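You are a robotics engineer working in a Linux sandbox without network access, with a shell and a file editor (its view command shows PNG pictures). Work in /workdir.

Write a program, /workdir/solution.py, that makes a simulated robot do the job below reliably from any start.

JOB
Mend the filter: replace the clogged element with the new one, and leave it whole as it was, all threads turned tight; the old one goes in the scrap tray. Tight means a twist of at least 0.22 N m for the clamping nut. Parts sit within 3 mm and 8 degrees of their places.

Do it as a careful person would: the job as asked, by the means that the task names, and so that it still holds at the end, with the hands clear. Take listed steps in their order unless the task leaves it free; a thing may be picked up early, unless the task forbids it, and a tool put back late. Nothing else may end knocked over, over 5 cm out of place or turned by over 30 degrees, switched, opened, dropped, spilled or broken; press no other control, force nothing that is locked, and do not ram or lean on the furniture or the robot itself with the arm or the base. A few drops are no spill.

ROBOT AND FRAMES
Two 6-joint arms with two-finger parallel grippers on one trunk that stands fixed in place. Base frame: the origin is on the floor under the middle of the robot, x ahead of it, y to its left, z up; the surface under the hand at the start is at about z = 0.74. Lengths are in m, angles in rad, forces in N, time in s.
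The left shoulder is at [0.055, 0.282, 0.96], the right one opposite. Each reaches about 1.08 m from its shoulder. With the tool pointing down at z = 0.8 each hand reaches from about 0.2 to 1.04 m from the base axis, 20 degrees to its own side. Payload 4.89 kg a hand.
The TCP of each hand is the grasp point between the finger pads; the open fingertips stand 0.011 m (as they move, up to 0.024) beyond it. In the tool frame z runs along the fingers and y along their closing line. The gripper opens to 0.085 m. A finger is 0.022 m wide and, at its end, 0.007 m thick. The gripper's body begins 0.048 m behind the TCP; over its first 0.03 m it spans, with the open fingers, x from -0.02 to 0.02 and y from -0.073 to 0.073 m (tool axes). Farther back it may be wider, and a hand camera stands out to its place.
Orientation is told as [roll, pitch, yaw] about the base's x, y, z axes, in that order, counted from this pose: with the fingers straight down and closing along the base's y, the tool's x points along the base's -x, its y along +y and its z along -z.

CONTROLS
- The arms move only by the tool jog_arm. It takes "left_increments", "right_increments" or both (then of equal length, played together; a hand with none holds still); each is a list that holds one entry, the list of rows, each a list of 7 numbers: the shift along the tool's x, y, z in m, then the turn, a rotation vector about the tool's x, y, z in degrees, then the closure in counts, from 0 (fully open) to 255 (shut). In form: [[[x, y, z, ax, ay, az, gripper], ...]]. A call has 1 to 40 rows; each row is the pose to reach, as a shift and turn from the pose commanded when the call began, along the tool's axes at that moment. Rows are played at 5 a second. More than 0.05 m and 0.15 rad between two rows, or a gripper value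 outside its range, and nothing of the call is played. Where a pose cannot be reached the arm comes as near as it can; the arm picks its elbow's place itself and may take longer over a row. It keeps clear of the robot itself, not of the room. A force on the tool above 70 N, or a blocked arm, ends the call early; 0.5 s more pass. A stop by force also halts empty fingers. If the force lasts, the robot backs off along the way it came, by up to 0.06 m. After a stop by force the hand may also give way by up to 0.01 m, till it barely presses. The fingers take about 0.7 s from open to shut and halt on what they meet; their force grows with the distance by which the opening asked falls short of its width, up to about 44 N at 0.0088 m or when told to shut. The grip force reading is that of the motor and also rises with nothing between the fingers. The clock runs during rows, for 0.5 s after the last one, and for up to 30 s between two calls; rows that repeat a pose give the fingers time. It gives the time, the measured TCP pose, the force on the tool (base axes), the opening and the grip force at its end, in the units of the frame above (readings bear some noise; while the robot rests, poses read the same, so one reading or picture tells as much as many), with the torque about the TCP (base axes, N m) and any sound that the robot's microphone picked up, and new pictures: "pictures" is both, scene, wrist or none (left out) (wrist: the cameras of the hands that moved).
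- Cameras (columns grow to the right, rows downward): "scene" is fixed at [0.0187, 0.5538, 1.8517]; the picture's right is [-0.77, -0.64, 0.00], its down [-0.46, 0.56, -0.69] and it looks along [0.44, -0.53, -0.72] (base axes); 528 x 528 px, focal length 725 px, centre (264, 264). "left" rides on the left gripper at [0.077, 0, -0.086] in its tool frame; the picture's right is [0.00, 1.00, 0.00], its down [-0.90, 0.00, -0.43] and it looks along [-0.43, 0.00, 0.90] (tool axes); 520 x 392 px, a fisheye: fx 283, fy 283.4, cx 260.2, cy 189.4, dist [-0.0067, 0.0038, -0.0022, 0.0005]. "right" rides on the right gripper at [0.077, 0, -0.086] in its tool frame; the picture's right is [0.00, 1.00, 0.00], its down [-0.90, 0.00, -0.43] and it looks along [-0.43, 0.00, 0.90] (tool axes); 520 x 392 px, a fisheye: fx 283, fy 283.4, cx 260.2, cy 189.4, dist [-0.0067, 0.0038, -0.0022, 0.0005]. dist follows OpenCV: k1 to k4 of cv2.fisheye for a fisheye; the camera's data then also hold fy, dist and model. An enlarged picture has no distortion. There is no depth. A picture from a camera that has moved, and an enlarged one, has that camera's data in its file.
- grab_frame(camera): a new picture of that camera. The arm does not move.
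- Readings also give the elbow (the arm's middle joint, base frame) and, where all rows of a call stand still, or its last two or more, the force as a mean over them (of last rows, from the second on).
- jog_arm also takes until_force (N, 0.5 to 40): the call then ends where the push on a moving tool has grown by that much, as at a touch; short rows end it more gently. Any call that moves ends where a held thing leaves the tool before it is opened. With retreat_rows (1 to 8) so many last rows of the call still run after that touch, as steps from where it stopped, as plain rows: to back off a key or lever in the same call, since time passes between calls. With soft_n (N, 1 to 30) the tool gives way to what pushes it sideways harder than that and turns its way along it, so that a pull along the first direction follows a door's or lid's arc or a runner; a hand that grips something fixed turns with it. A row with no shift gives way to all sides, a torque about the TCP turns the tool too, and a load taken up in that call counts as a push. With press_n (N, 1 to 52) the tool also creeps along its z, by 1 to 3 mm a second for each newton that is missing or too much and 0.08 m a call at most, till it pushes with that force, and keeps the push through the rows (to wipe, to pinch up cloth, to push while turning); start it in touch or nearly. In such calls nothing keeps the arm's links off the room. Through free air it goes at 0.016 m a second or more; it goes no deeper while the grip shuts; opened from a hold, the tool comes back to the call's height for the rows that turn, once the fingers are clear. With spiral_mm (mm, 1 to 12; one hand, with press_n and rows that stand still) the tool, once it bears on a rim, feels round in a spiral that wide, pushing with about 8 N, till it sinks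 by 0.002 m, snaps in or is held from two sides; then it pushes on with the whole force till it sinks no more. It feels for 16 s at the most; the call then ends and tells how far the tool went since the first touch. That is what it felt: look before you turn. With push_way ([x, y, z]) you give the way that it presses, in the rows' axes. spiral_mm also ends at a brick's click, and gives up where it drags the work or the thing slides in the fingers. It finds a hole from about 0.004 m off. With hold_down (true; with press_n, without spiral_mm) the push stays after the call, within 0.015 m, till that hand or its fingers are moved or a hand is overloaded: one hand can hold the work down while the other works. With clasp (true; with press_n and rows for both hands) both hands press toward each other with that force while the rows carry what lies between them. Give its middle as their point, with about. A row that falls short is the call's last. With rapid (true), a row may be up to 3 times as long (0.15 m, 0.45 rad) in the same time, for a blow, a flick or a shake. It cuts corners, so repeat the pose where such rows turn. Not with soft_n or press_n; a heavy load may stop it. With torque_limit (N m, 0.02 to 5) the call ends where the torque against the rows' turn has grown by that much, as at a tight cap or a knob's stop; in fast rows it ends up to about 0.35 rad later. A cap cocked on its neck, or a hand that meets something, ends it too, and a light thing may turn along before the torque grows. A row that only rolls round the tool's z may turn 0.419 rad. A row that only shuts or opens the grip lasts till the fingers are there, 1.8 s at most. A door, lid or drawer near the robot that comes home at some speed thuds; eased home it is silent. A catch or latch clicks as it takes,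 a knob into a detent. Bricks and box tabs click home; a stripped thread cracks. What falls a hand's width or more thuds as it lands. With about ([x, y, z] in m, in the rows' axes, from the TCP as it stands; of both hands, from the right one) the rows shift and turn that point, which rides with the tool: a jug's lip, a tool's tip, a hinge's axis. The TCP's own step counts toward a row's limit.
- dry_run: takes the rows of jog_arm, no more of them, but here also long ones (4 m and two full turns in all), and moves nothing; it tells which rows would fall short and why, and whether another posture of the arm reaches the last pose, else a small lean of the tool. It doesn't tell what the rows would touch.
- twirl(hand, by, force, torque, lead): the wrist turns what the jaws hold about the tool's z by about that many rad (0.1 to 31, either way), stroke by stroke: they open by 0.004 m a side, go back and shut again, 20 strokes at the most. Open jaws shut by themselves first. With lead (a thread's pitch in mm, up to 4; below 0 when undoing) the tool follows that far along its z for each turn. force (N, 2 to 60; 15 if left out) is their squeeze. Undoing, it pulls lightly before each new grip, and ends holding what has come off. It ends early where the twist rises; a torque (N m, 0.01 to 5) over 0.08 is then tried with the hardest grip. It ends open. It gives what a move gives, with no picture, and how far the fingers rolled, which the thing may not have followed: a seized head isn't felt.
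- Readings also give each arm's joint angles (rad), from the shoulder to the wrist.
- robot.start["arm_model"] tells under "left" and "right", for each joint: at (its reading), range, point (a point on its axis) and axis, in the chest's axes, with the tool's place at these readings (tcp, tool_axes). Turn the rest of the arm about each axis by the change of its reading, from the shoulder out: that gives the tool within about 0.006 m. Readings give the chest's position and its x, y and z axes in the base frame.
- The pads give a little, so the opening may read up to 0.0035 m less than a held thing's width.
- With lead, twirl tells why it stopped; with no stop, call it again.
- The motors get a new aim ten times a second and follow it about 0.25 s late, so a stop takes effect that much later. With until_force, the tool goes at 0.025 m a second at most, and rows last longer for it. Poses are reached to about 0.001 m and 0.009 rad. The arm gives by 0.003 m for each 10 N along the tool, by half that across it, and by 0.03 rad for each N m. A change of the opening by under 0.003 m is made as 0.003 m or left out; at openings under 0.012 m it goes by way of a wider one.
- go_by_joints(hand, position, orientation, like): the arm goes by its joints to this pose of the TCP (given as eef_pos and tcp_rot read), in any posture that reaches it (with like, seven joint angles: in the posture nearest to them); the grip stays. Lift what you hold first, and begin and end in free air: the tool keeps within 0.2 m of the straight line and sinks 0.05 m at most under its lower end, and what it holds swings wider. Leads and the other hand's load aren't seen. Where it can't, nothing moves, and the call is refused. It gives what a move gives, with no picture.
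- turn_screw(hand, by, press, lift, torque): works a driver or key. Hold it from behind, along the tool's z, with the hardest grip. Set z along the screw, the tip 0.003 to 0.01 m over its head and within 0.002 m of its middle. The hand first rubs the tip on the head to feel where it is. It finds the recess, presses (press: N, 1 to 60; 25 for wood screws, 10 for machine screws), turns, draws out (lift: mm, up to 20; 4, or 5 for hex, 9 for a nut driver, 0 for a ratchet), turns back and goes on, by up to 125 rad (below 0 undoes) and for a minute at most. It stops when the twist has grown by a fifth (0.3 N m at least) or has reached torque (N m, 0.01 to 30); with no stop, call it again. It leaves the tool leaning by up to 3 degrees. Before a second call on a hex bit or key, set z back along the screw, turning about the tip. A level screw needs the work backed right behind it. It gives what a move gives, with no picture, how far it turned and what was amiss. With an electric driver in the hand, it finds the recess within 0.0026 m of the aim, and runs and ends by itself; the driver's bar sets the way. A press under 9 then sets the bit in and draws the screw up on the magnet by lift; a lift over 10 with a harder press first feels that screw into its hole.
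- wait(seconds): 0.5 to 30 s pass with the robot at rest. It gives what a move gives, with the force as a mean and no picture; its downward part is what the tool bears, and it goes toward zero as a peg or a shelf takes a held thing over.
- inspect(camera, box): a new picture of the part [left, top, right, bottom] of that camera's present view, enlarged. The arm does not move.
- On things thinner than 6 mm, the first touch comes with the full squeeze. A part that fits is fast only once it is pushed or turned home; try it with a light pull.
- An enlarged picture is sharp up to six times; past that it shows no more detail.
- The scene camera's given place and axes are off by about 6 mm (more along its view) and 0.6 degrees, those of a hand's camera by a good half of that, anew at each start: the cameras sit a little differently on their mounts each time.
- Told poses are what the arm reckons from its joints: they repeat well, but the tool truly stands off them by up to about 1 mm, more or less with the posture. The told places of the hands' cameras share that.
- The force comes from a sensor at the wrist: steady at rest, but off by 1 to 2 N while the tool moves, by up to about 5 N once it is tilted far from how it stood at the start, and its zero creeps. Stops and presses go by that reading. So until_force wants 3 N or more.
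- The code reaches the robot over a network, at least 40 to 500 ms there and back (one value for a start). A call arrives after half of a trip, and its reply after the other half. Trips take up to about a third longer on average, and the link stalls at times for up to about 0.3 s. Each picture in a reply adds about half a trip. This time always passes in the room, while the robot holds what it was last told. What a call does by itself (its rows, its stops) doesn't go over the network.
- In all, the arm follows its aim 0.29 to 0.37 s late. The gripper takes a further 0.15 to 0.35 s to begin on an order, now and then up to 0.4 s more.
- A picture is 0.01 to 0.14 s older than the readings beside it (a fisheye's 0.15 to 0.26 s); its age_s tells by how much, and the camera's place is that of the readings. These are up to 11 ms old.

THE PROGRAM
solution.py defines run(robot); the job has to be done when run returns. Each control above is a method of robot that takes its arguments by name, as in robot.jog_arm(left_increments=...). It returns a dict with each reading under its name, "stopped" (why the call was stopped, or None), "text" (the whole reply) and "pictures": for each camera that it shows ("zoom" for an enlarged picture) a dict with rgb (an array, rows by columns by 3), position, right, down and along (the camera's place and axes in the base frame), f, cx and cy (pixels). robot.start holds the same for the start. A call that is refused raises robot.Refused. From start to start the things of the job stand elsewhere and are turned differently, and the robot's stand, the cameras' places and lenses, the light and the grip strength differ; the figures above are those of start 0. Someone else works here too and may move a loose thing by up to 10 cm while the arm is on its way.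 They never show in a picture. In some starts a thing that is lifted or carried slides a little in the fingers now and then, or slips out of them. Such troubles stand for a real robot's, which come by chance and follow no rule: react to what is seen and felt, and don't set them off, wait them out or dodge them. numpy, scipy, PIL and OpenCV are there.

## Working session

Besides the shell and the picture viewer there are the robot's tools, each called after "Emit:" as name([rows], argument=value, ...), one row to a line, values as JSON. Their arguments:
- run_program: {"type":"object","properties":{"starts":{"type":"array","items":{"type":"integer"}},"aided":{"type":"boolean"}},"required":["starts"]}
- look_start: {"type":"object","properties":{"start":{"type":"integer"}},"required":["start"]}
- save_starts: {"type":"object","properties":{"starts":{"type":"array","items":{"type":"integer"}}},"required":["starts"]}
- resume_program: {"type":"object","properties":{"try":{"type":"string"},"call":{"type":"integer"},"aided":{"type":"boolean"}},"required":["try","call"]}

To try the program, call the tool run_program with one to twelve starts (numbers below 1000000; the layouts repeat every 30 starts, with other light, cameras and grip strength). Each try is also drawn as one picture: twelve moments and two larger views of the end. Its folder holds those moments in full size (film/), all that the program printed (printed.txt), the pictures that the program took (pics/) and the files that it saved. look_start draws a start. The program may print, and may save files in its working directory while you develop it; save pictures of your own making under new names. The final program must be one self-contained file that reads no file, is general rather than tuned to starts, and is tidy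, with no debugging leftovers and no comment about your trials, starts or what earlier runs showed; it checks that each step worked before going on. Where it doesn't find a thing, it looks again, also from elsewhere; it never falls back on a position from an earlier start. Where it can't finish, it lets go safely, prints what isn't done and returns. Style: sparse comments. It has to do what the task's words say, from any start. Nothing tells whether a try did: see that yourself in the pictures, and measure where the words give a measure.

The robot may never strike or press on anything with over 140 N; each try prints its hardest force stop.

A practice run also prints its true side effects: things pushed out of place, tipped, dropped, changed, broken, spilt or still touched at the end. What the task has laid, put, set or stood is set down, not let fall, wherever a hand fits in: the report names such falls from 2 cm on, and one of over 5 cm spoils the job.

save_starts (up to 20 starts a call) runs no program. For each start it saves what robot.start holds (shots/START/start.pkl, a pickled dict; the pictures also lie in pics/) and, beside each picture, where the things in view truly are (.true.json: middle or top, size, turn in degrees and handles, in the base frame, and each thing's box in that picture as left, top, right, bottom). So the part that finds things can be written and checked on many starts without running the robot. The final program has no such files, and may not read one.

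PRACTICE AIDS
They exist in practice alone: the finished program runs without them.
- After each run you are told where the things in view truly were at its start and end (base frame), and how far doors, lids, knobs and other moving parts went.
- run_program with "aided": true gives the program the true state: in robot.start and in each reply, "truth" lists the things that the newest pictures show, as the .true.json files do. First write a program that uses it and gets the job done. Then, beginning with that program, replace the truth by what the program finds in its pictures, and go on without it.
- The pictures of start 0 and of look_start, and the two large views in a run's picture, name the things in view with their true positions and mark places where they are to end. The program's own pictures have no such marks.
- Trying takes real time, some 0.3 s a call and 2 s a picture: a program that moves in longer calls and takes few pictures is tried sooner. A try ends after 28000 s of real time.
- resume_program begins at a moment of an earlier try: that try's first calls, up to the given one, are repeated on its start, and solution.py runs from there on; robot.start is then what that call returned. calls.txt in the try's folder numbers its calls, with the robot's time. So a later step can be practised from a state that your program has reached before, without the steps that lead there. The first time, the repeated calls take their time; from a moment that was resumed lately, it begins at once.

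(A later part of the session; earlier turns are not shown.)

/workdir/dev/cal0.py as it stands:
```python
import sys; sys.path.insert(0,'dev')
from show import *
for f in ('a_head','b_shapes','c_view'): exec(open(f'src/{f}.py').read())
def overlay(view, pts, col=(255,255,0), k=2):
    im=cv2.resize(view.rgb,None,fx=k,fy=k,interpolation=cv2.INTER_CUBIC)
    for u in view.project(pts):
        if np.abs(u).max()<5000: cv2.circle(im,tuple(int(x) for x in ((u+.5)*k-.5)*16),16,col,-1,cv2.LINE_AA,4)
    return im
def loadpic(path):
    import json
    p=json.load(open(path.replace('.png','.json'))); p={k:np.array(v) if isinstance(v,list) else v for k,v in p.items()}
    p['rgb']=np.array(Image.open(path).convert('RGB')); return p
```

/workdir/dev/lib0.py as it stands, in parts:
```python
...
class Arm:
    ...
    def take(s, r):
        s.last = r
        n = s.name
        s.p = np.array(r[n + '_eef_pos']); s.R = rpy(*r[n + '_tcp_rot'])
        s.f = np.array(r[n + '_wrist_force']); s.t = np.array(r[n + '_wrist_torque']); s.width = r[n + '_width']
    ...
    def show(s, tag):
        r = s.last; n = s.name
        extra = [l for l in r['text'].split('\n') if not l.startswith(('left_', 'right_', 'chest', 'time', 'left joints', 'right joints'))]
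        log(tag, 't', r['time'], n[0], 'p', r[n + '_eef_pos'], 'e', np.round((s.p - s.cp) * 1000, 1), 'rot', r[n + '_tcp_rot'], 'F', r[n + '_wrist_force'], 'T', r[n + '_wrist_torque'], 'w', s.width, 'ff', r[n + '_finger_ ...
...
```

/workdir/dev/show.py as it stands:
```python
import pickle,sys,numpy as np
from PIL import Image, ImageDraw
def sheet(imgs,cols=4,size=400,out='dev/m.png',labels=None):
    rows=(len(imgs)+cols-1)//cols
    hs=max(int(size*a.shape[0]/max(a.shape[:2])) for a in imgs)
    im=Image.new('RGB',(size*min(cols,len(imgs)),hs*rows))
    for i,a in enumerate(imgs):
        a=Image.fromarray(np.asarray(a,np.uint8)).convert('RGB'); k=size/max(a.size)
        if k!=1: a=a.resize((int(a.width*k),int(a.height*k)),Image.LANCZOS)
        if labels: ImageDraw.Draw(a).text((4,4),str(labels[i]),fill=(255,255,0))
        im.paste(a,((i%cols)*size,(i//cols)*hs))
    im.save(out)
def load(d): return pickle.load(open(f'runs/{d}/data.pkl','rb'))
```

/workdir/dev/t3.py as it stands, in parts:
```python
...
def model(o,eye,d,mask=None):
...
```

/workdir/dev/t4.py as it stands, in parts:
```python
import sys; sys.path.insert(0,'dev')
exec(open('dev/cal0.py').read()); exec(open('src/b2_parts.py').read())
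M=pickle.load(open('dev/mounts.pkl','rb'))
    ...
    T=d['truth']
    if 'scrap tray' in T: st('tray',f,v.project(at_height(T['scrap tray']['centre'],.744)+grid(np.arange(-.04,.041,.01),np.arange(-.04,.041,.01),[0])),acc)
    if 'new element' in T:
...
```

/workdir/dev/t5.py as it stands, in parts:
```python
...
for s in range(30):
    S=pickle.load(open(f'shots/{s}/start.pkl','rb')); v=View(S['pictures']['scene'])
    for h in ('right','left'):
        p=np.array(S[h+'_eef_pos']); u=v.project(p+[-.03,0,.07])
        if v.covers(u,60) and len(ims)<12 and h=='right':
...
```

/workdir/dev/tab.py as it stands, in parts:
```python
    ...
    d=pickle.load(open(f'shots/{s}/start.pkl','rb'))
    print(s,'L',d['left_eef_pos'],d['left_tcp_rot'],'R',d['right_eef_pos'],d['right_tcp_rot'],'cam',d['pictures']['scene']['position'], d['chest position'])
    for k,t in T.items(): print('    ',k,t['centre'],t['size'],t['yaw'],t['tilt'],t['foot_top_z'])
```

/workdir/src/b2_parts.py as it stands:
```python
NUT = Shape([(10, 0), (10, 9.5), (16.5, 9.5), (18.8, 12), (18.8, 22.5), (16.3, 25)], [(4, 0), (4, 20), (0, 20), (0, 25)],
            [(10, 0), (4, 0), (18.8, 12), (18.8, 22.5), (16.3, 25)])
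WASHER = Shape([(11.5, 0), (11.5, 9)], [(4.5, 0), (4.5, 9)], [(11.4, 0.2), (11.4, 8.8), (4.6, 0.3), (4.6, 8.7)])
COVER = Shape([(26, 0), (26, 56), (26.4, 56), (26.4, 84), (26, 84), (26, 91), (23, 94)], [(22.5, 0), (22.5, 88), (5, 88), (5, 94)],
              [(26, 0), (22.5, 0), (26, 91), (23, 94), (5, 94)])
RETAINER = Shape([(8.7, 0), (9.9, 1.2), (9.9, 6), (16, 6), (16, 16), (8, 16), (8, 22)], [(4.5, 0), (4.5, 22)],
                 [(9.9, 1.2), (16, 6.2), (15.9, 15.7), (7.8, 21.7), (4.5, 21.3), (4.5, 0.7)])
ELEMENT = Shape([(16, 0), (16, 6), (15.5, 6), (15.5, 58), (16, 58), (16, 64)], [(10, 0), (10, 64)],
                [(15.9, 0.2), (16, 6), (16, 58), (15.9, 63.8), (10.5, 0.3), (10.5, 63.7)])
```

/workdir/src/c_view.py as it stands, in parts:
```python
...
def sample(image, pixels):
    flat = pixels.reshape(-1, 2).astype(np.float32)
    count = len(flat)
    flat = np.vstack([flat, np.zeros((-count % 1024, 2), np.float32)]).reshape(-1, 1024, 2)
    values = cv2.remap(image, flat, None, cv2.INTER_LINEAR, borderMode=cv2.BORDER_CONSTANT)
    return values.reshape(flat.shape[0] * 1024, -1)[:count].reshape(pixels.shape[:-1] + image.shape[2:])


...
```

View /workdir/dev/m.png

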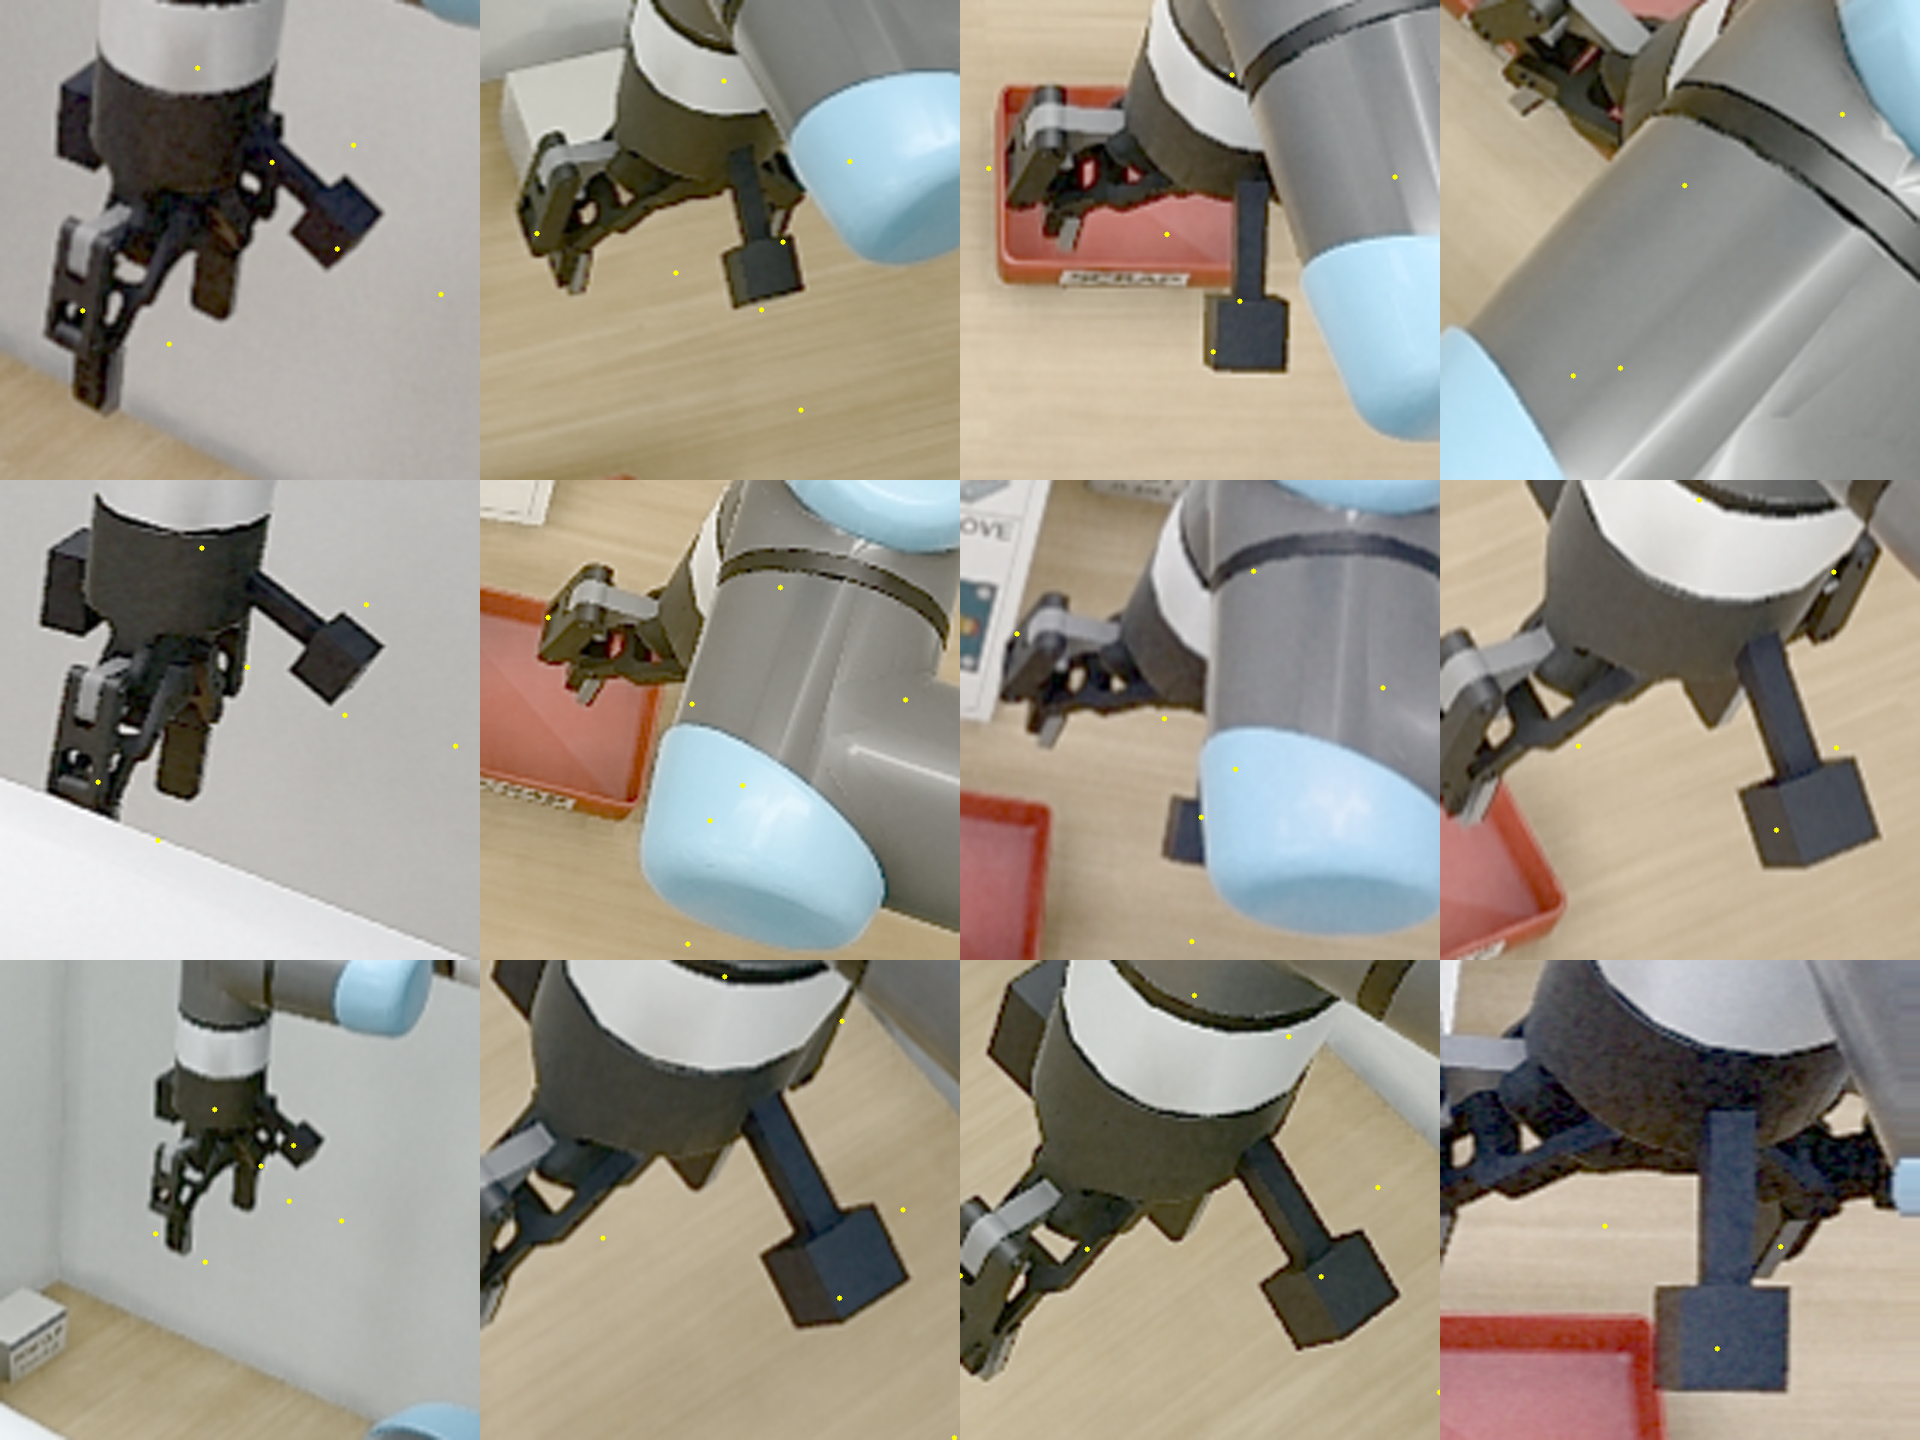

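```bash
cd /workdir; sed -i 's/np.zeros((-count % 1024, 2), np.float32)/np.zeros((1024 - count % 1024, 2), np.float32)/' src/c_view.py; python3 dev/t4.py
```

```text
1 r [144. 123.  83.] [100.  81.  45.]
1 l [130. 110.  76.] [142. 119.  80.]
2 r [148. 120.  87.] [140.  111.5  76. ]
2 l [128. 105.  80.] [124. 101.  74.]
3 r [153. 130.  96.] [136. 115.  79.]
3 l [170. 147. 110.] [162. 138. 100.]
5 r [174. 150. 108.] [147. 124.  82.]
5 l [160. 128.  90.] [156. 123.  83.]Traceback (most recent call last):
  File "/workdir/dev/t4.py", line 27, in <module>
    L=T['leaflet']; Rl=turn(EZ*np.radians(L['yaw']+90)); c=at_height(L['centre'],.74)
      ~^^^^^^^^^^^
KeyError: 'leaflet'
```

```bash
cd /workdir; sed -i "s/L=T\['leaflet'\];/L=T.get('leaflet') or D[0]['truth'].get('leaflet') or D[4]['truth'].get('leaflet') or dict(yaw=0,centre=[9,9,9]);/" dev/t4.py; python3 dev/t4.py | tail -18
```

```text
5 l [160. 128.  90.] [156. 123.  83.]
wood         lum [-0.12 -0.06 -0.02  0.06  0.18] a [-0.02 -0.01 -0.    0.01  0.02] b [-0.05 -0.02 -0.    0.02  0.05]
cover        lum [-1.31 -1.14 -0.98 -0.85 -0.64] a [0.42 0.6  0.71 0.8  0.9 ] b [-0.49 -0.32 -0.21 -0.13  0.05]
nut          lum [-1.37 -1.2  -1.04 -0.9  -0.73] a [0.04 0.14 0.18 0.21 0.24] b [0.08 0.25 0.32 0.36 0.39]
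plate        lum [-0.73 -0.66 -0.59 -0.47 -0.36] a [0.31 0.35 0.38 0.43 0.48] b [0.33 0.34 0.36 0.37 0.4 ]
tray         lum [-0.98 -0.78 -0.66 -0.47 -0.35] a [-0.89 -0.81 -0.73 -0.62 -0.51] b [-0.08  0.03  0.11  0.17  0.22]
newtop       lum [0.26 0.37 0.43 0.48 0.56] a [0.11 0.13 0.14 0.15 0.16] b [0.17 0.2  0.23 0.25 0.28]
newside      lum [-0.81 -0.56 -0.44 -0.3   0.12] a [-0.04 -0.02  0.01  0.05  0.12] b [-0.19 -0.04  0.02  0.09  0.19]
leaf         lum [-0.93  0.21  0.31  0.38  0.44] a [0.08 0.12 0.13 0.14 0.23] b [0.11 0.18 0.2  0.22 0.25]
washer       lum [0.3  0.32 0.33 0.35 0.37] a [0.14 0.15 0.15 0.15 0.15] b [0.18 0.19 0.19 0.19 0.19]
washer_side  lum [-0.64 -0.34 -0.31 -0.29 -0.27] a [-0.02  0.04  0.05  0.05  0.06] b [-0.11  0.02  0.03  0.04  0.05]
shadow       lum [-1.   -0.9  -0.83 -0.76 -0.68] a [-0.1  -0.09 -0.08 -0.07 -0.05] b [-0.34 -0.31 -0.27 -0.24 -0.19]
nut_close    lum [-1.61 -1.5  -1.42 -1.35 -1.18] a [0.24 0.26 0.28 0.31 0.34] b [0.42 0.45 0.47 0.49 0.52]
ret_top      lum [-1.41 -0.69 -0.13  0.31  0.34] a [-0.25 -0.12 -0.06 -0.02  0.01] b [-1.42 -1.   -0.56 -0.36 -0.31]
ret_side     lum [-0.92 -0.88 -0.85 -0.82 -0.78] a [-0.21 -0.2  -0.19 -0.19 -0.17] b [-1.24 -1.18 -1.14 -1.1  -1.  ]
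old_side     lum [-1.13 -1.04 -0.95 -0.78 -0.43] a [-0.27 -0.25 -0.24 -0.21 -0.06] b [-1.3  -1.16 -1.02 -0.82 -0.2 ]
old_top      lum [-2.11 -1.73 -1.35 -0.65 -0.19] a [-0.98 -0.41 -0.25 -0.14 -0.09] b [-1.11 -0.91 -0.54 -0.23  0.01]
cover_side   lum [-0.98 -0.85 -0.78 -0.69 -0.61] a [0.16 0.21 0.26 0.28 0.32] b [-0.4  -0.34 -0.3  -0.25 -0.2 ]
```

```bash
cd /workdir; rm src/b2_parts.py; mkdir -p old; cp src/*.py old/
cat > src/a_head.py <<'E'
"""Replace the clogged element of the glue filter and put the filter together again."""
import itertools

import cv2
import numpy as np
from scipy import ndimage
from scipy.spatial.transform import Rotation

MM = 0.001
EX, EY, EZ = np.eye(3)
TABLE_ABOUT = 0.74


class Trouble(Exception):
    """The job cannot go on."""


class Setback(Exception):
    """A step went wrong and is worth another go."""


# ---------------------------------------------------------------- geometry

def unit(v):
    return v / np.maximum(np.linalg.norm(v, axis=-1, keepdims=True), 1e-12)


def norm(v):
    return float(np.linalg.norm(v))


def angle_between(a, b):
    return float(np.arctan2(norm(np.cross(a, b)), a @ b))


def turn(vector):
    return cv2.Rodrigues(np.asarray(vector, float))[0]


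def turn_vector(matrix):
    return Rotation.from_matrix(matrix).as_rotvec()


def turn_onto(a, b):
    cross = np.cross(a, b)
    return turn((unit(cross) if norm(cross) > 1e-9 else across(a)[0]) * angle_between(a, b))


def level(angle):
    return np.array([np.cos(angle), np.sin(angle), 0.0])


def down(yaw=0.0):
    return turn(EZ * yaw) @ np.diag([-1.0, 1.0, -1.0])


def across(axis):
    """Two directions square to the axis; the first is level."""
    u = unit(np.cross(EZ, axis)) if abs(axis[2]) < 0.99 else unit(np.cross(EY, axis))
    return u, np.cross(axis, u)


def at_height(point, z):
    return np.array([point[0], point[1], z])


def grid(*steps):
    return np.stack(np.meshgrid(*steps, indexing='ij'), axis=-1).reshape(-1, len(steps)).astype(float)


def spaced(reach, step):
    return np.linspace(-reach, reach, 2 * round(reach / step) + 1)


def circle(radius, height, count):
    return np.array([radius * level(a) + height * EZ for a in np.arange(count) * 2 * np.pi / count])


def box_distance(points, middle, half):
    out = np.abs(points - middle) - half
    return np.linalg.norm(np.maximum(out, 0), axis=-1) + np.minimum(out.max(axis=-1), 0)


def box_skin(low, high, step):
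    points = grid(*(np.linspace(a, b, int(np.ceil((b - a) / step)) + 1) for a, b in zip(low, high)))
    return points[(np.isclose(points, low) | np.isclose(points, high)).any(axis=1)]


SIGHT_STEPS = np.r_[0.6, 1.2, 2, 3:110:2.5, 110:200:6][:, None, None] * MM


def in_sight(points, eye, distance):
    return (distance(points + SIGHT_STEPS * unit(eye - points)) > -0.1 * MM).all(axis=0)


E
cat > src/b_shapes.py <<'E'
# ---------------------------------------------------------------- shapes

class Shape:
    """A turned part. Profiles are (radius, height) in mm from its foot; rims are the edges that show."""

    def __init__(self, outer, bore, rims):
        self.outer, self.bore, self.rims = (np.array(p, float) * MM for p in (outer, bore, rims))
        self.radius, self.height = self.outer.max(axis=0)
        self.size = np.hypot(self.radius, self.height / 2)
        line = np.vstack([[self.bore[0, 0], 0], self.outer, [self.bore[-1, 0], self.height]])
        points, normals = [], []
        for p, q in zip(line, line[1:]):
            count = int(norm(q - p) / 0.004 + 0.7)
            for k in range(count):
                r, h = p + (q - p) * (k + 0.5) / count
                around = max(6, int(2 * np.pi * r / 0.005))
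                points.append(circle(r, h, around))
                normals.append(unit(circle((q - p)[1], (p - q)[0], around)))
        self.points, self.normals = np.vstack(points), np.vstack(normals)

    @staticmethod
    def radius_at(profile, h):
        return np.interp(h, profile[:, 1] + np.arange(len(profile)) * 1e-9, profile[:, 0])


class Body:
    """A shape with the place of its foot and the direction of its axis."""

    def __init__(self, shape, foot, axis=EZ):
        self.shape, self.foot, self.axis = shape, foot, axis
        self.middle = foot + axis * shape.height / 2
        self.tilt = angle_between(axis, EZ)

    def moved(self, shift, rotation=np.eye(3), pivot=0.0):
        return Body(self.shape, rotation @ (self.foot - pivot) + pivot + shift, rotation @ self.axis)

    def reversed(self):
        return Body(self.shape, self.foot + self.axis * self.shape.height, -self.axis)

    def lowest(self):
        r, h = self.shape.outer.T
        return self.foot[2] + (h * self.axis[2] - r * np.sin(self.tilt)).min()

    def resting(self, point):
        """Shifted so that its middle is over that point and its lowest edge as high as it."""
        return self.moved(point - at_height(self.middle, self.lowest()))

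    def distance(self, points):
        """About how far the points are from the material; below zero inside it."""
        h = (points - self.foot) @ self.axis
        r = np.sqrt(np.maximum(((points - self.foot) ** 2).sum(axis=-1) - h * h, 0))
        outer, bore = (Shape.radius_at(p, h) for p in (self.shape.outer, self.shape.bore))
        return np.maximum.reduce([r - outer, np.where(bore > 0, bore - r, -1.0), -h, h - self.shape.height])

    def skin(self):
        frame = np.array([*across(self.axis), self.axis])
        return self.foot + self.shape.points @ frame, self.shape.normals @ frame

    def edges(self, eye):
        """Points and tangents on the rims and on the flanks' outlines, where the eye sees them."""
        aside = (eye - self.foot) - self.axis * ((eye - self.foot) @ self.axis)
        u = unit(aside) if norm(aside) > MM else across(self.axis)[0]
        v = np.cross(self.axis, u)
        points, tangents = [], []
        for r, h in self.shape.rims:
            a = np.linspace(0, 2 * np.pi, int(np.clip(r / 0.25 / MM, 28, 80)), endpoint=False)[:, None]
            points.append(self.foot + self.axis * h + r * (np.cos(a) * u + np.sin(a) * v))
            tangents.append(np.cos(a) * v - np.sin(a) * u)
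        for (r, low), (next_r, high) in zip(self.shape.outer, self.shape.outer[1:]):
            if r == next_r and high - low > 3 * MM and norm(aside) > 1.2 * r:
                h = np.linspace(low + MM / 2, high - MM / 2, int(np.clip((high - low) / 1.5 / MM, 4, 30)))[:, None]
                a = np.arccos(r / norm(aside))
                for side in (-1, 1):
                    points.append(self.foot + self.axis * h + r * (np.cos(a) * u + side * np.sin(a) * v))
                    tangents.append(np.tile(self.axis, (len(h), 1)))
        points, tangents = np.vstack(points), np.vstack(tangents)
        seen = in_sight(points, eye, self.distance)
        return points[seen], tangents[seen]


NUT = Shape(outer=[(10, 0), (10, 9), (17, 9), (19.3, 11), (19.3, 22.2), (17, 25)],
            bore=[(4, 0), (4, 20), (0, 20), (0, 25)],
            rims=[(10, 0), (4, 0), (19.3, 11), (19.3, 22.2), (17, 25)])
WASHER = Shape(outer=[(11.5, 0), (11.5, 9)],
               bore=[(4.5, 0), (4.5, 9)],
               rims=[(11.5, 0.3), (11.5, 8.7), (4.5, 0.3), (4.5, 8.7)])
COVER = Shape(outer=[(26, 0), (26, 58), (26.45, 58), (26.45, 84), (26, 84), (26, 90.8), (23, 94)],
              bore=[(22.5, 0), (22.5, 88), (5, 88), (5, 94)],
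              rims=[(26, 0), (22.5, 0), (26, 90.8), (23, 94), (5, 94)])
RETAINER = Shape(outer=[(8.7, 0), (9.9, 1.2), (9.9, 6), (16, 6), (16, 16), (8, 16), (8, 22)],
                 bore=[(4.5, 0), (4.5, 22)],
                 rims=[(9.9, 1.2), (16, 6.2), (16, 15.7), (8, 21.6), (4.5, 21.3), (4.5, 0.7)])
ELEMENT = Shape(outer=[(16, 0), (16, 6), (15.5, 6), (15.5, 58), (16, 58), (16, 64)],
                bore=[(10, 0), (10, 64)],
                rims=[(16, 0.3), (16, 6), (16, 58), (16, 63.7), (10, 0.6), (10, 63.4)])


E
cat > src/c_view.py <<'E'
# ---------------------------------------------------------------- pictures

def sample(image, pixels):
    flat = pixels.reshape(-1, 2).astype(np.float32)
    padded = np.vstack([flat, np.zeros((1024 - len(flat) % 1024, 2), np.float32)]).reshape(-1, 1024, 2)
    values = cv2.remap(image, padded, None, cv2.INTER_LINEAR, borderMode=cv2.BORDER_CONSTANT)
    return values.reshape(len(padded) * 1024, -1)[:len(flat)].reshape(pixels.shape[:-1] + image.shape[2:])


def above(value, limit, soft=0.05):
    return np.clip((value - limit) / soft + 0.5, 0, 1)


class View:
    """A picture with its camera. The mount corrects the camera's place and axes, in its own frame."""

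    def __init__(self, picture, mount, wood=None):
        self.rgb = np.asarray(picture['rgb'], np.float32)
        self.size = np.array(self.rgb.shape[1::-1])
        self.told_eye = np.array(picture['position'], float)
        self.told_axes = Rotation.from_matrix(np.c_[picture['right'], picture['down'], picture['along']]).as_matrix()
        self.focal = np.array([picture['f'], picture.get('fy', picture['f'])])
        self.centre = np.array([picture['cx'], picture['cy']]) - 0.5
        self.dist = picture.get('dist')
        self.wood, self.slopes, self.tints = wood, {}, None
        self.open = np.ones(self.rgb.shape[:2], np.float32)
        self.remount(mount)

    def remount(self, mount):
        self.eye = self.told_eye + self.told_axes @ mount[:3]
        self.axes = self.told_axes @ turn(mount[3:])

    def project(self, points):
        q = (points - self.eye) @ self.axes
        if self.dist is None:
            return self.centre + self.focal * q[..., :2] / np.maximum(q[..., 2:], 1e-6)
        r = np.maximum(np.linalg.norm(q[..., :2], axis=-1, keepdims=True), 1e-9)
        angle = np.arctan2(r, q[..., 2:])
        bend = np.polyval([*self.dist[::-1], 1], np.minimum(angle * angle, 2))
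        return self.centre + self.focal * q[..., :2] / r * angle * bend

    def covers(self, pixels, margin=4):
        return ((pixels > margin) & (pixels < self.size - 1 - margin)).all(axis=-1)

    def scale(self, point):
        """Pixels per metre at that point."""
        return norm(self.project(point + self.axes[:, 0] * MM) - self.project(point)) / MM

    def block(self, points, radius):
        """Leave out what these points hide."""
        points = points[(points - self.eye) @ self.axes[:, 2] > 0.02]
        for pixel, distance in zip(self.project(points), np.linalg.norm(points - self.eye, axis=1)):
            cv2.circle(self.open, tuple(int(x) for x in pixel), int(self.focal[0] * radius / distance) + 1, 0, -1)

    def colour(self, name):
        """How much each pixel has that colour, judged against the table's wood."""
        if self.tints is None:
            log = np.log((cv2.GaussianBlur(self.rgb, (0, 0), 0.8) + 10) / (self.wood + 10)).astype(np.float32)
            light, green, blue = log.mean(axis=2), log[..., 1] - log[..., 0], log[..., 2] - log[..., 1]
            yellow = 0.33 * np.minimum(light, 0) - blue
            self.tints = dict(
                wood=above(green, -0.2) * above(-green, -0.08) * above(-yellow, -0.2) * above(-blue, -0.1),
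                white=above(light, -0.15, 0.3) * above(blue, 0.1) * above(green, 0.05) * above(-green, -0.27),
                green=above(green, 0.17) * above(green - blue, 0.3),
                teal=above(green, 0.28) * above(blue, 0.2),
                black=above(-light, 0.7, 0.2) * above(blue, 0, 0.1) * above(green, -0.05) * above(-green, -0.36),
                red=above(-green, 0.42, 0.1) * above(blue, -0.25, 0.1),
                brown=above(yellow, 0.22, 0.1) * above(-green, -0.08) * above(green, -0.55))
        return self.tints[name] * self.open

    def slope(self, blur):
        """The colour gradient's structure tensor (xx, xy, yy)."""
        if blur not in self.slopes:
            image = cv2.GaussianBlur(np.sqrt(self.rgb + 8), (0, 0), blur)
            gx, gy = (cv2.Sobel(image, cv2.CV_32F, *d, ksize=3) * (blur / 8) for d in ((1, 0), (0, 1)))
            self.slopes[blur] = np.dstack([(gx * gx).sum(axis=2), (gx * gy).sum(axis=2), (gy * gy).sum(axis=2)])
        return self.slopes[blur]


class Outline:
    """A model's edges laid over a picture, and how they move there when it shifts or turns about a pivot."""

    FAINT = 0.09 ** 2

    def __init__(self, view, model, pivot):
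        points, tangents = model.edges(view.eye)
        keep = view.covers(view.project(points))
        points, tangents = points[keep], tangents[keep]
        self.view, self.pixels = view, view.project(points)
        self.along = unit(view.project(points + 1e-5 * tangents) - self.pixels)
        self.normals = self.along[:, ::-1] * [1, -1]
        moves = [*np.eye(3), *(np.cross(e, points - pivot) for e in np.eye(3))]
        self.flow = np.stack([view.project(points + 1e-5 * m) - self.pixels for m in moves], axis=-1) / 1e-5

    def contrast(self, pixels, blur):
        """Squared contrast across and along the edge at each of its points."""
        s = sample(self.view.slope(blur), pixels)
        nx, ny = self.normals.T.astype(np.float32)
        cross = s[..., 0] * (nx * nx) + s[..., 1] * (2 * nx * ny) + s[..., 2] * (ny * ny)
        return cross, s[..., 0] + s[..., 2] - cross

    def match(self, shifts, blur):
        """How well the edges match after each of these small shifts."""
        pixels = self.pixels + np.tensordot(shifts, self.flow[..., :3], axes=(1, 2))
        cross, along = self.contrast(pixels, blur)
        score = ((cross - 2 * along) / (cross + along + 4 * self.FAINT)).clip(-0.3, 1)
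        return score.sum(axis=1) / max(len(self.pixels), 60)

    def measure(self, reach):
        """The offsets to the nearest fitting edges in the picture, their weights and their derivatives."""
        steps = spaced(reach + 0.5, 0.5)
        line = self.pixels + steps[:, None, None] * self.normals
        strip = line + np.array([-1.5, 0, 1.5])[:, None, None, None] * self.along
        cross, along = (c.mean(axis=0) for c in self.contrast(strip, 1.1))
        peak = (cross[1:-1] >= cross[:-2]) & (cross[1:-1] > cross[2:])
        clear = ((cross - 3 * along) / (cross + along + self.FAINT)).clip(0, 1)[1:-1] * peak
        k, i = (clear * np.exp(-(steps[1:-1, None] / reach) ** 2)).argmax(axis=0), np.arange(len(self.pixels))
        low, mid, high = (np.sqrt(np.maximum(cross[k + j, i], 0)) for j in range(3))
        offset = steps[k + 1] + (0.25 * (high - low) / np.maximum(2 * mid - low - high, 1e-9)).clip(-0.3, 0.3)
        return offset, clear[k, i], np.einsum('ni,nij->nj', self.normals, self.flow)


REACHES = (14, 11, 8, 6, 5, 4, 3, 3)


def robust_step(offset, weight, jacobian, reach, prior, spread):
    """One robust least-squares step; prior is where the unknowns are expected, spread how surely."""
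    step, noise = np.zeros(len(spread)), max(1.2, reach / 3)
    for _ in range(4):
        w = weight / (noise ** 2 + (offset - jacobian @ step) ** 2) / 3
        step = np.linalg.solve((jacobian.T * w) @ jacobian + np.diag(spread ** -2.0),
                               (jacobian.T * w) @ offset + prior / spread ** 2)
    return step


def agreement(offset, weight):
    return float(np.sum(weight * np.exp(-(offset / 2) ** 2))) / max(len(offset), 60)


E
cat > src/d_world.py <<'E'
# ---------------------------------------------------------------- the things on the table

def border(half_x, half_y, z, step):
    return np.vstack([grid(spaced(half_x, step), [-half_x * 0 - half_y, half_y], [z]),
                      grid([-half_x, half_x], spaced(half_y, step), [z])])


class Fixture:
    """A thing that stands on the table. Its marks are points of its own frame with the colour seen there."""

    MARKS, YAWS = [], spaced(np.pi / 2, 0.2)

    def __init__(self, origin, yaw):
        self.origin, self.yaw, self.frame = origin, yaw, turn(EZ * yaw)

    def local(self, points):
        return (points - self.origin) @ self.frame

    @classmethod
    def find(cls, views, around, reach):
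        """The best match within reach of a place on the table, and its score."""
        yaws = cls.YAWS
        for step, turn_step in ((0.012, 0.04), (0.004, 0.012), (0.0015, 0.012)):
            origins = around + grid(spaced(reach, step), spaced(reach, step), [0])
            scores = np.array([cls.scores(views, origins, yaw) for yaw in yaws])
            i, j = np.unravel_index(scores.argmax(), scores.shape)
            around, reach, yaw = origins[j], 1.5 * step, yaws[i]
            yaws = yaw + spaced(4 * turn_step, turn_step)
        return cls(around, yaw), float(scores.max())

    @classmethod
    def scores(cls, views, origins, yaw):
        shares = []
        for colour, points in cls.MARKS:
            pixels = [view.project(origins[:, None] + points @ turn(EZ * yaw).T) for view in views]
            hits = sum(sample(view.colour(colour), p).sum(axis=1) for view, p in zip(views, pixels))
            seen = sum(sample(view.open, p).sum(axis=1) for view, p in zip(views, pixels))
            shares.append((hits + 0.05 * len(points)) / (seen + 0.15 * len(points)))
        return np.prod(shares, axis=0) ** (1 / len(shares))


class Filter(Fixture):
    PLATE, BLOCK, ROD, NUT_SEAT = 0.0066, 0.042, 0.161, 0.145
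    MARKS = [('green', np.vstack([circle(0.02, z, 4) for z in (0.06, 0.085, 0.11)])),
             ('black', circle(0.012, 0.17, 6)),
             ('teal', np.vstack([grid([-0.041, 0.041], spaced(0.04, 0.04), [PLATE]),
                                 grid([-0.02, 0.02], [-0.062, 0.062], [PLATE])])),
             ('wood', border(0.056, 0.078, 0, 0.04))]

    def distance(self, points):
        q = self.local(points)
        r = np.hypot(q[..., 0], q[..., 1])
        return np.minimum.reduce([box_distance(q, 0, [0.046, 0.068, 0.008]),
                                  box_distance(q, 0, [0.033, 0.033, self.BLOCK]),
                                  box_distance(q, 0, [0.01, 0.062, 0.034]),
                                  box_distance(np.abs(q), [0.036, 0.058, 0], [0.007, 0.007, 0.014]),
                                  np.maximum(r - 0.022, q[..., 2] - 0.048),
                                  np.maximum(r - 0.01, q[..., 2] - 0.056),
                                  np.maximum(r - 0.004, q[..., 2] - self.ROD)])

    def edges(self, eye):
        """The edges of the plate, its bolts, the cover and the nut while the filter is whole."""
        cover, nut = Body(COVER, self.origin + EZ * self.BLOCK), Body(NUT, self.origin + EZ * self.NUT_SEAT)
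        points, tangents = [], []
        for sign in (-1, 1):
            for out, along, half, length in ((EX, EY, 0.046, 0.062), (EY, EX, 0.068, 0.04)):
                z = self.PLATE if sign * self.local(eye) @ out < half else 0
                points.append(sign * half * out + z * EZ + spaced(length, 0.002)[:, None] * along)
                tangents.append(np.tile(along, (len(points[-1]), 1)))
            for y in (-0.058, 0.058):
                points.append([sign * 0.036, y, 0] + circle(0.0071, 0.0089, 32))
                tangents.append(np.cross(EZ, circle(1, 0, 32)))
        plate = self.origin + np.vstack(points) @ self.frame.T, np.vstack(tangents) @ self.frame.T
        points, tangents = (np.vstack(rows) for rows in zip(plate, cover.edges(eye), nut.edges(eye)))
        seen = in_sight(points, eye, lambda p: np.minimum.reduce([
            box_distance(self.local(p), EZ * 0.028, [0.033, 0.033, 0.014]), cover.distance(p), nut.distance(p)]))
        return points[seen], tangents[seen]


class Tray(Fixture):
    FLOOR, RIM = 0.004, 0.035
    MARKS = [('red', border(0.051, 0.066, RIM, 0.03)), ('wood', border(0.067, 0.082, RIM / 2, 0.03))]

    def distance(self, points):
        q = self.local(points)
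        return np.maximum(box_distance(q, 0, [0.056, 0.071, self.RIM]),
                          -box_distance(q, EZ * (1 + self.FLOOR), [0.049, 0.064, 1]))

    def holds(self, body):
        return box_distance(self.local(at_height(body.middle, body.lowest())), 0, [0.05, 0.065, 0.02]) < 0


class Leaflet(Fixture):
    """An A-frame card; its origin is the middle of its front edge."""

    YAWS = spaced(0.6, 0.1)
    SLOPE = np.array([0.0965, 0, 0.265])
    MARKS = [('white', grid([0], spaced(0.2, 0.04), [0]) + SLOPE * 0.04),
             ('white', np.vstack([[0, y, 0] + SLOPE * h for y in (-0.204, 0.204) for h in (0.05, 0.15, 0.25)])),
             ('wood', grid([-0.008], spaced(0.2, 0.04), [0])),
             ('wood', grid([0, 0.01], [-0.22, 0.22], [0]))]

    def distance(self, points):
        q = self.local(points)
        face = (np.abs(q[..., 0] - self.SLOPE[0]) - self.SLOPE[0]) * self.SLOPE[2] + q[..., 2] * self.SLOPE[0]
        return np.maximum.reduce([face / norm(self.SLOPE), np.abs(q[..., 1]) - 0.21, q[..., 2] - self.SLOPE[2]]) - 0.003


def fingertip(width):
    """How far the fingertips stand beyond the TCP at that opening."""
    return np.sqrt(0.057 ** 2 - (width / 2 - 0.005) ** 2) - 0.0328


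def hand_points(width):
    """Points on the gripper and its camera, in the tool frame."""
    y, tip = width / 2, fingertip(width)
    finger = np.vstack([box_skin([-0.011, y, tip - 0.022], [0.011, y + 0.008, tip], 0.006),
                        box_skin([-0.012, y, tip - 0.042], [0.012, y + 0.016, tip - 0.028], 0.008),
                        box_skin([-0.02, y + 0.004, -0.078], [0.02, y + 0.031, tip - 0.05], 0.014)])
    return np.vstack([finger, finger * [1, -1, 1],
                      box_skin([-0.02, -0.04, -0.068], [0.02, 0.04, -0.048], 0.01),
                      *(circle(0.04, z, 16) for z in np.linspace(-0.07, -0.16, 6)),
                      box_skin([-0.056, -0.015, -0.12], [-0.04, 0.015, -0.085], 0.018),
                      box_skin([0.045, -0.014, -0.113], [0.098, 0.014, -0.079], 0.014)])


E
sed -i 's/\[-half_x \* 0 - half_y, half_y\]/[-half_y, half_y]/' src/d_world.py
cat > dev/cal0.py <<'E'
import sys,glob,json,time; sys.path.insert(0,'dev')
from show import *
for f in sorted(glob.glob('src/*.py')): exec(compile(open(f).read(),f,'exec'))
np.set_printoptions(suppress=True,linewidth=170,precision=4)
def overlay(view, pts, col=(255,255,0), k=2, im=None):
    if im is None: im=cv2.resize(view.rgb.astype(np.uint8),None,fx=k,fy=k,interpolation=cv2.INTER_CUBIC)
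    for u in view.project(pts):
        if np.abs(u).max()<5000: cv2.circle(im,tuple(int(x) for x in ((u+.5)*k-.5)*16),14,col,-1,cv2.LINE_AA,4)
    return im
def loadpic(path):
    p=json.load(open(path.replace('.png','.json'))); p={k:np.array(v) if isinstance(v,list) else v for k,v in p.items()}
    p['rgb']=np.array(Image.open(path).convert('RGB')); return p
def shot_truth(s):
    T={}
    for f in glob.glob(f'shots/{s}/pics/*.true.json'):
        j=json.load(open(f))
        for t in (j if isinstance(j,list) else j.get('things',[])):
            if 'centre' in t: T[t['name']]=t
    return T
E
cat > dev/t6.py <<'E'
exec(open('dev/cal0.py').read())
ims=[]
for s in range(30):
    S=pickle.load(open(f'shots/{s}/start.pkl','rb')); T=shot_truth(s); V=[]; t0=time.time()
    for h in ('right','left'):
        v=View(S['pictures'][h],np.zeros(6)); v.block(np.array(S[h+'_eef_pos'])+hand_points(.085)@down(S[h+'_tcp_rot'][2]).T,.006)
        px=v.project(grid(np.arange(.3,.7,.01),spaced(.4,.01),[.74])); px=px[sample(v.open,px)>.99]
        v.wood=np.median(sample(v.rgb,px),0); V.append(v)
    out=[]
    for cls,name,c in ((Filter,'filter cover',[.65,0,.74]),(Tray,'scrap tray',[.65,-.1,.74]),(Leaflet,'leaflet',[.75,0,.74])):
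        f,sc=cls.find(V,np.array(c),.3)
        t=T.get(name); 
        if t is None: out.append(f'{name[:6]} ? {sc:.2f}'); continue
        yaw=np.radians(t['yaw']+90); o=at_height(t['centre'],.74)
        if cls is Leaflet: o-=level(yaw)*.0965
        out.append(f'{name[:6]} {np.round((f.origin-o)[:2]*1e3)} {np.degrees(f.yaw-yaw):.0f} s={sc:.2f}')
        if s in (0,7) and cls is Leaflet:
            for v in V:
                L=Leaflet(o,yaw); P=np.vstack([grid([0],spaced(.21,.005),[0]),grid([0],spaced(.21,.005),[0])+L.SLOPE]+[[0,y,0]+L.SLOPE*h for y in(-.21,.21) for h in np.arange(0,1,.02)])
                im=overlay(v,o+P@L.frame.T); im[cv2.resize(v.open,None,fx=2,fy=2)<.5,2]=120; ims.append(im)
    print(s,*out,f'{time.time()-t0:.1f}s',sep=' | ')
sheet(ims,2,900)
E
python3 dev/t6.py
```

```text
Traceback (most recent call last):
  File "/workdir/dev/t6.py", line 1, in <module>
    exec(open('dev/cal0.py').read())
    ~~~~^^^^^^^^^^^^^^^^^^^^^^^^^^^^
  File "<string>", line 3, in <module>
  File "src/d_world.py", line 93, in <module>
    class Leaflet(Fixture):
  File "src/d_world.py", line 99, in Leaflet
    ('white', np.vstack([[0, y, 0] + SLOPE * h for y in (-0.204, 0.204) for h in (0.05, 0.15, 0.25)])),
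                                     ^^^^^
NameError: name 'SLOPE' is not defined
```

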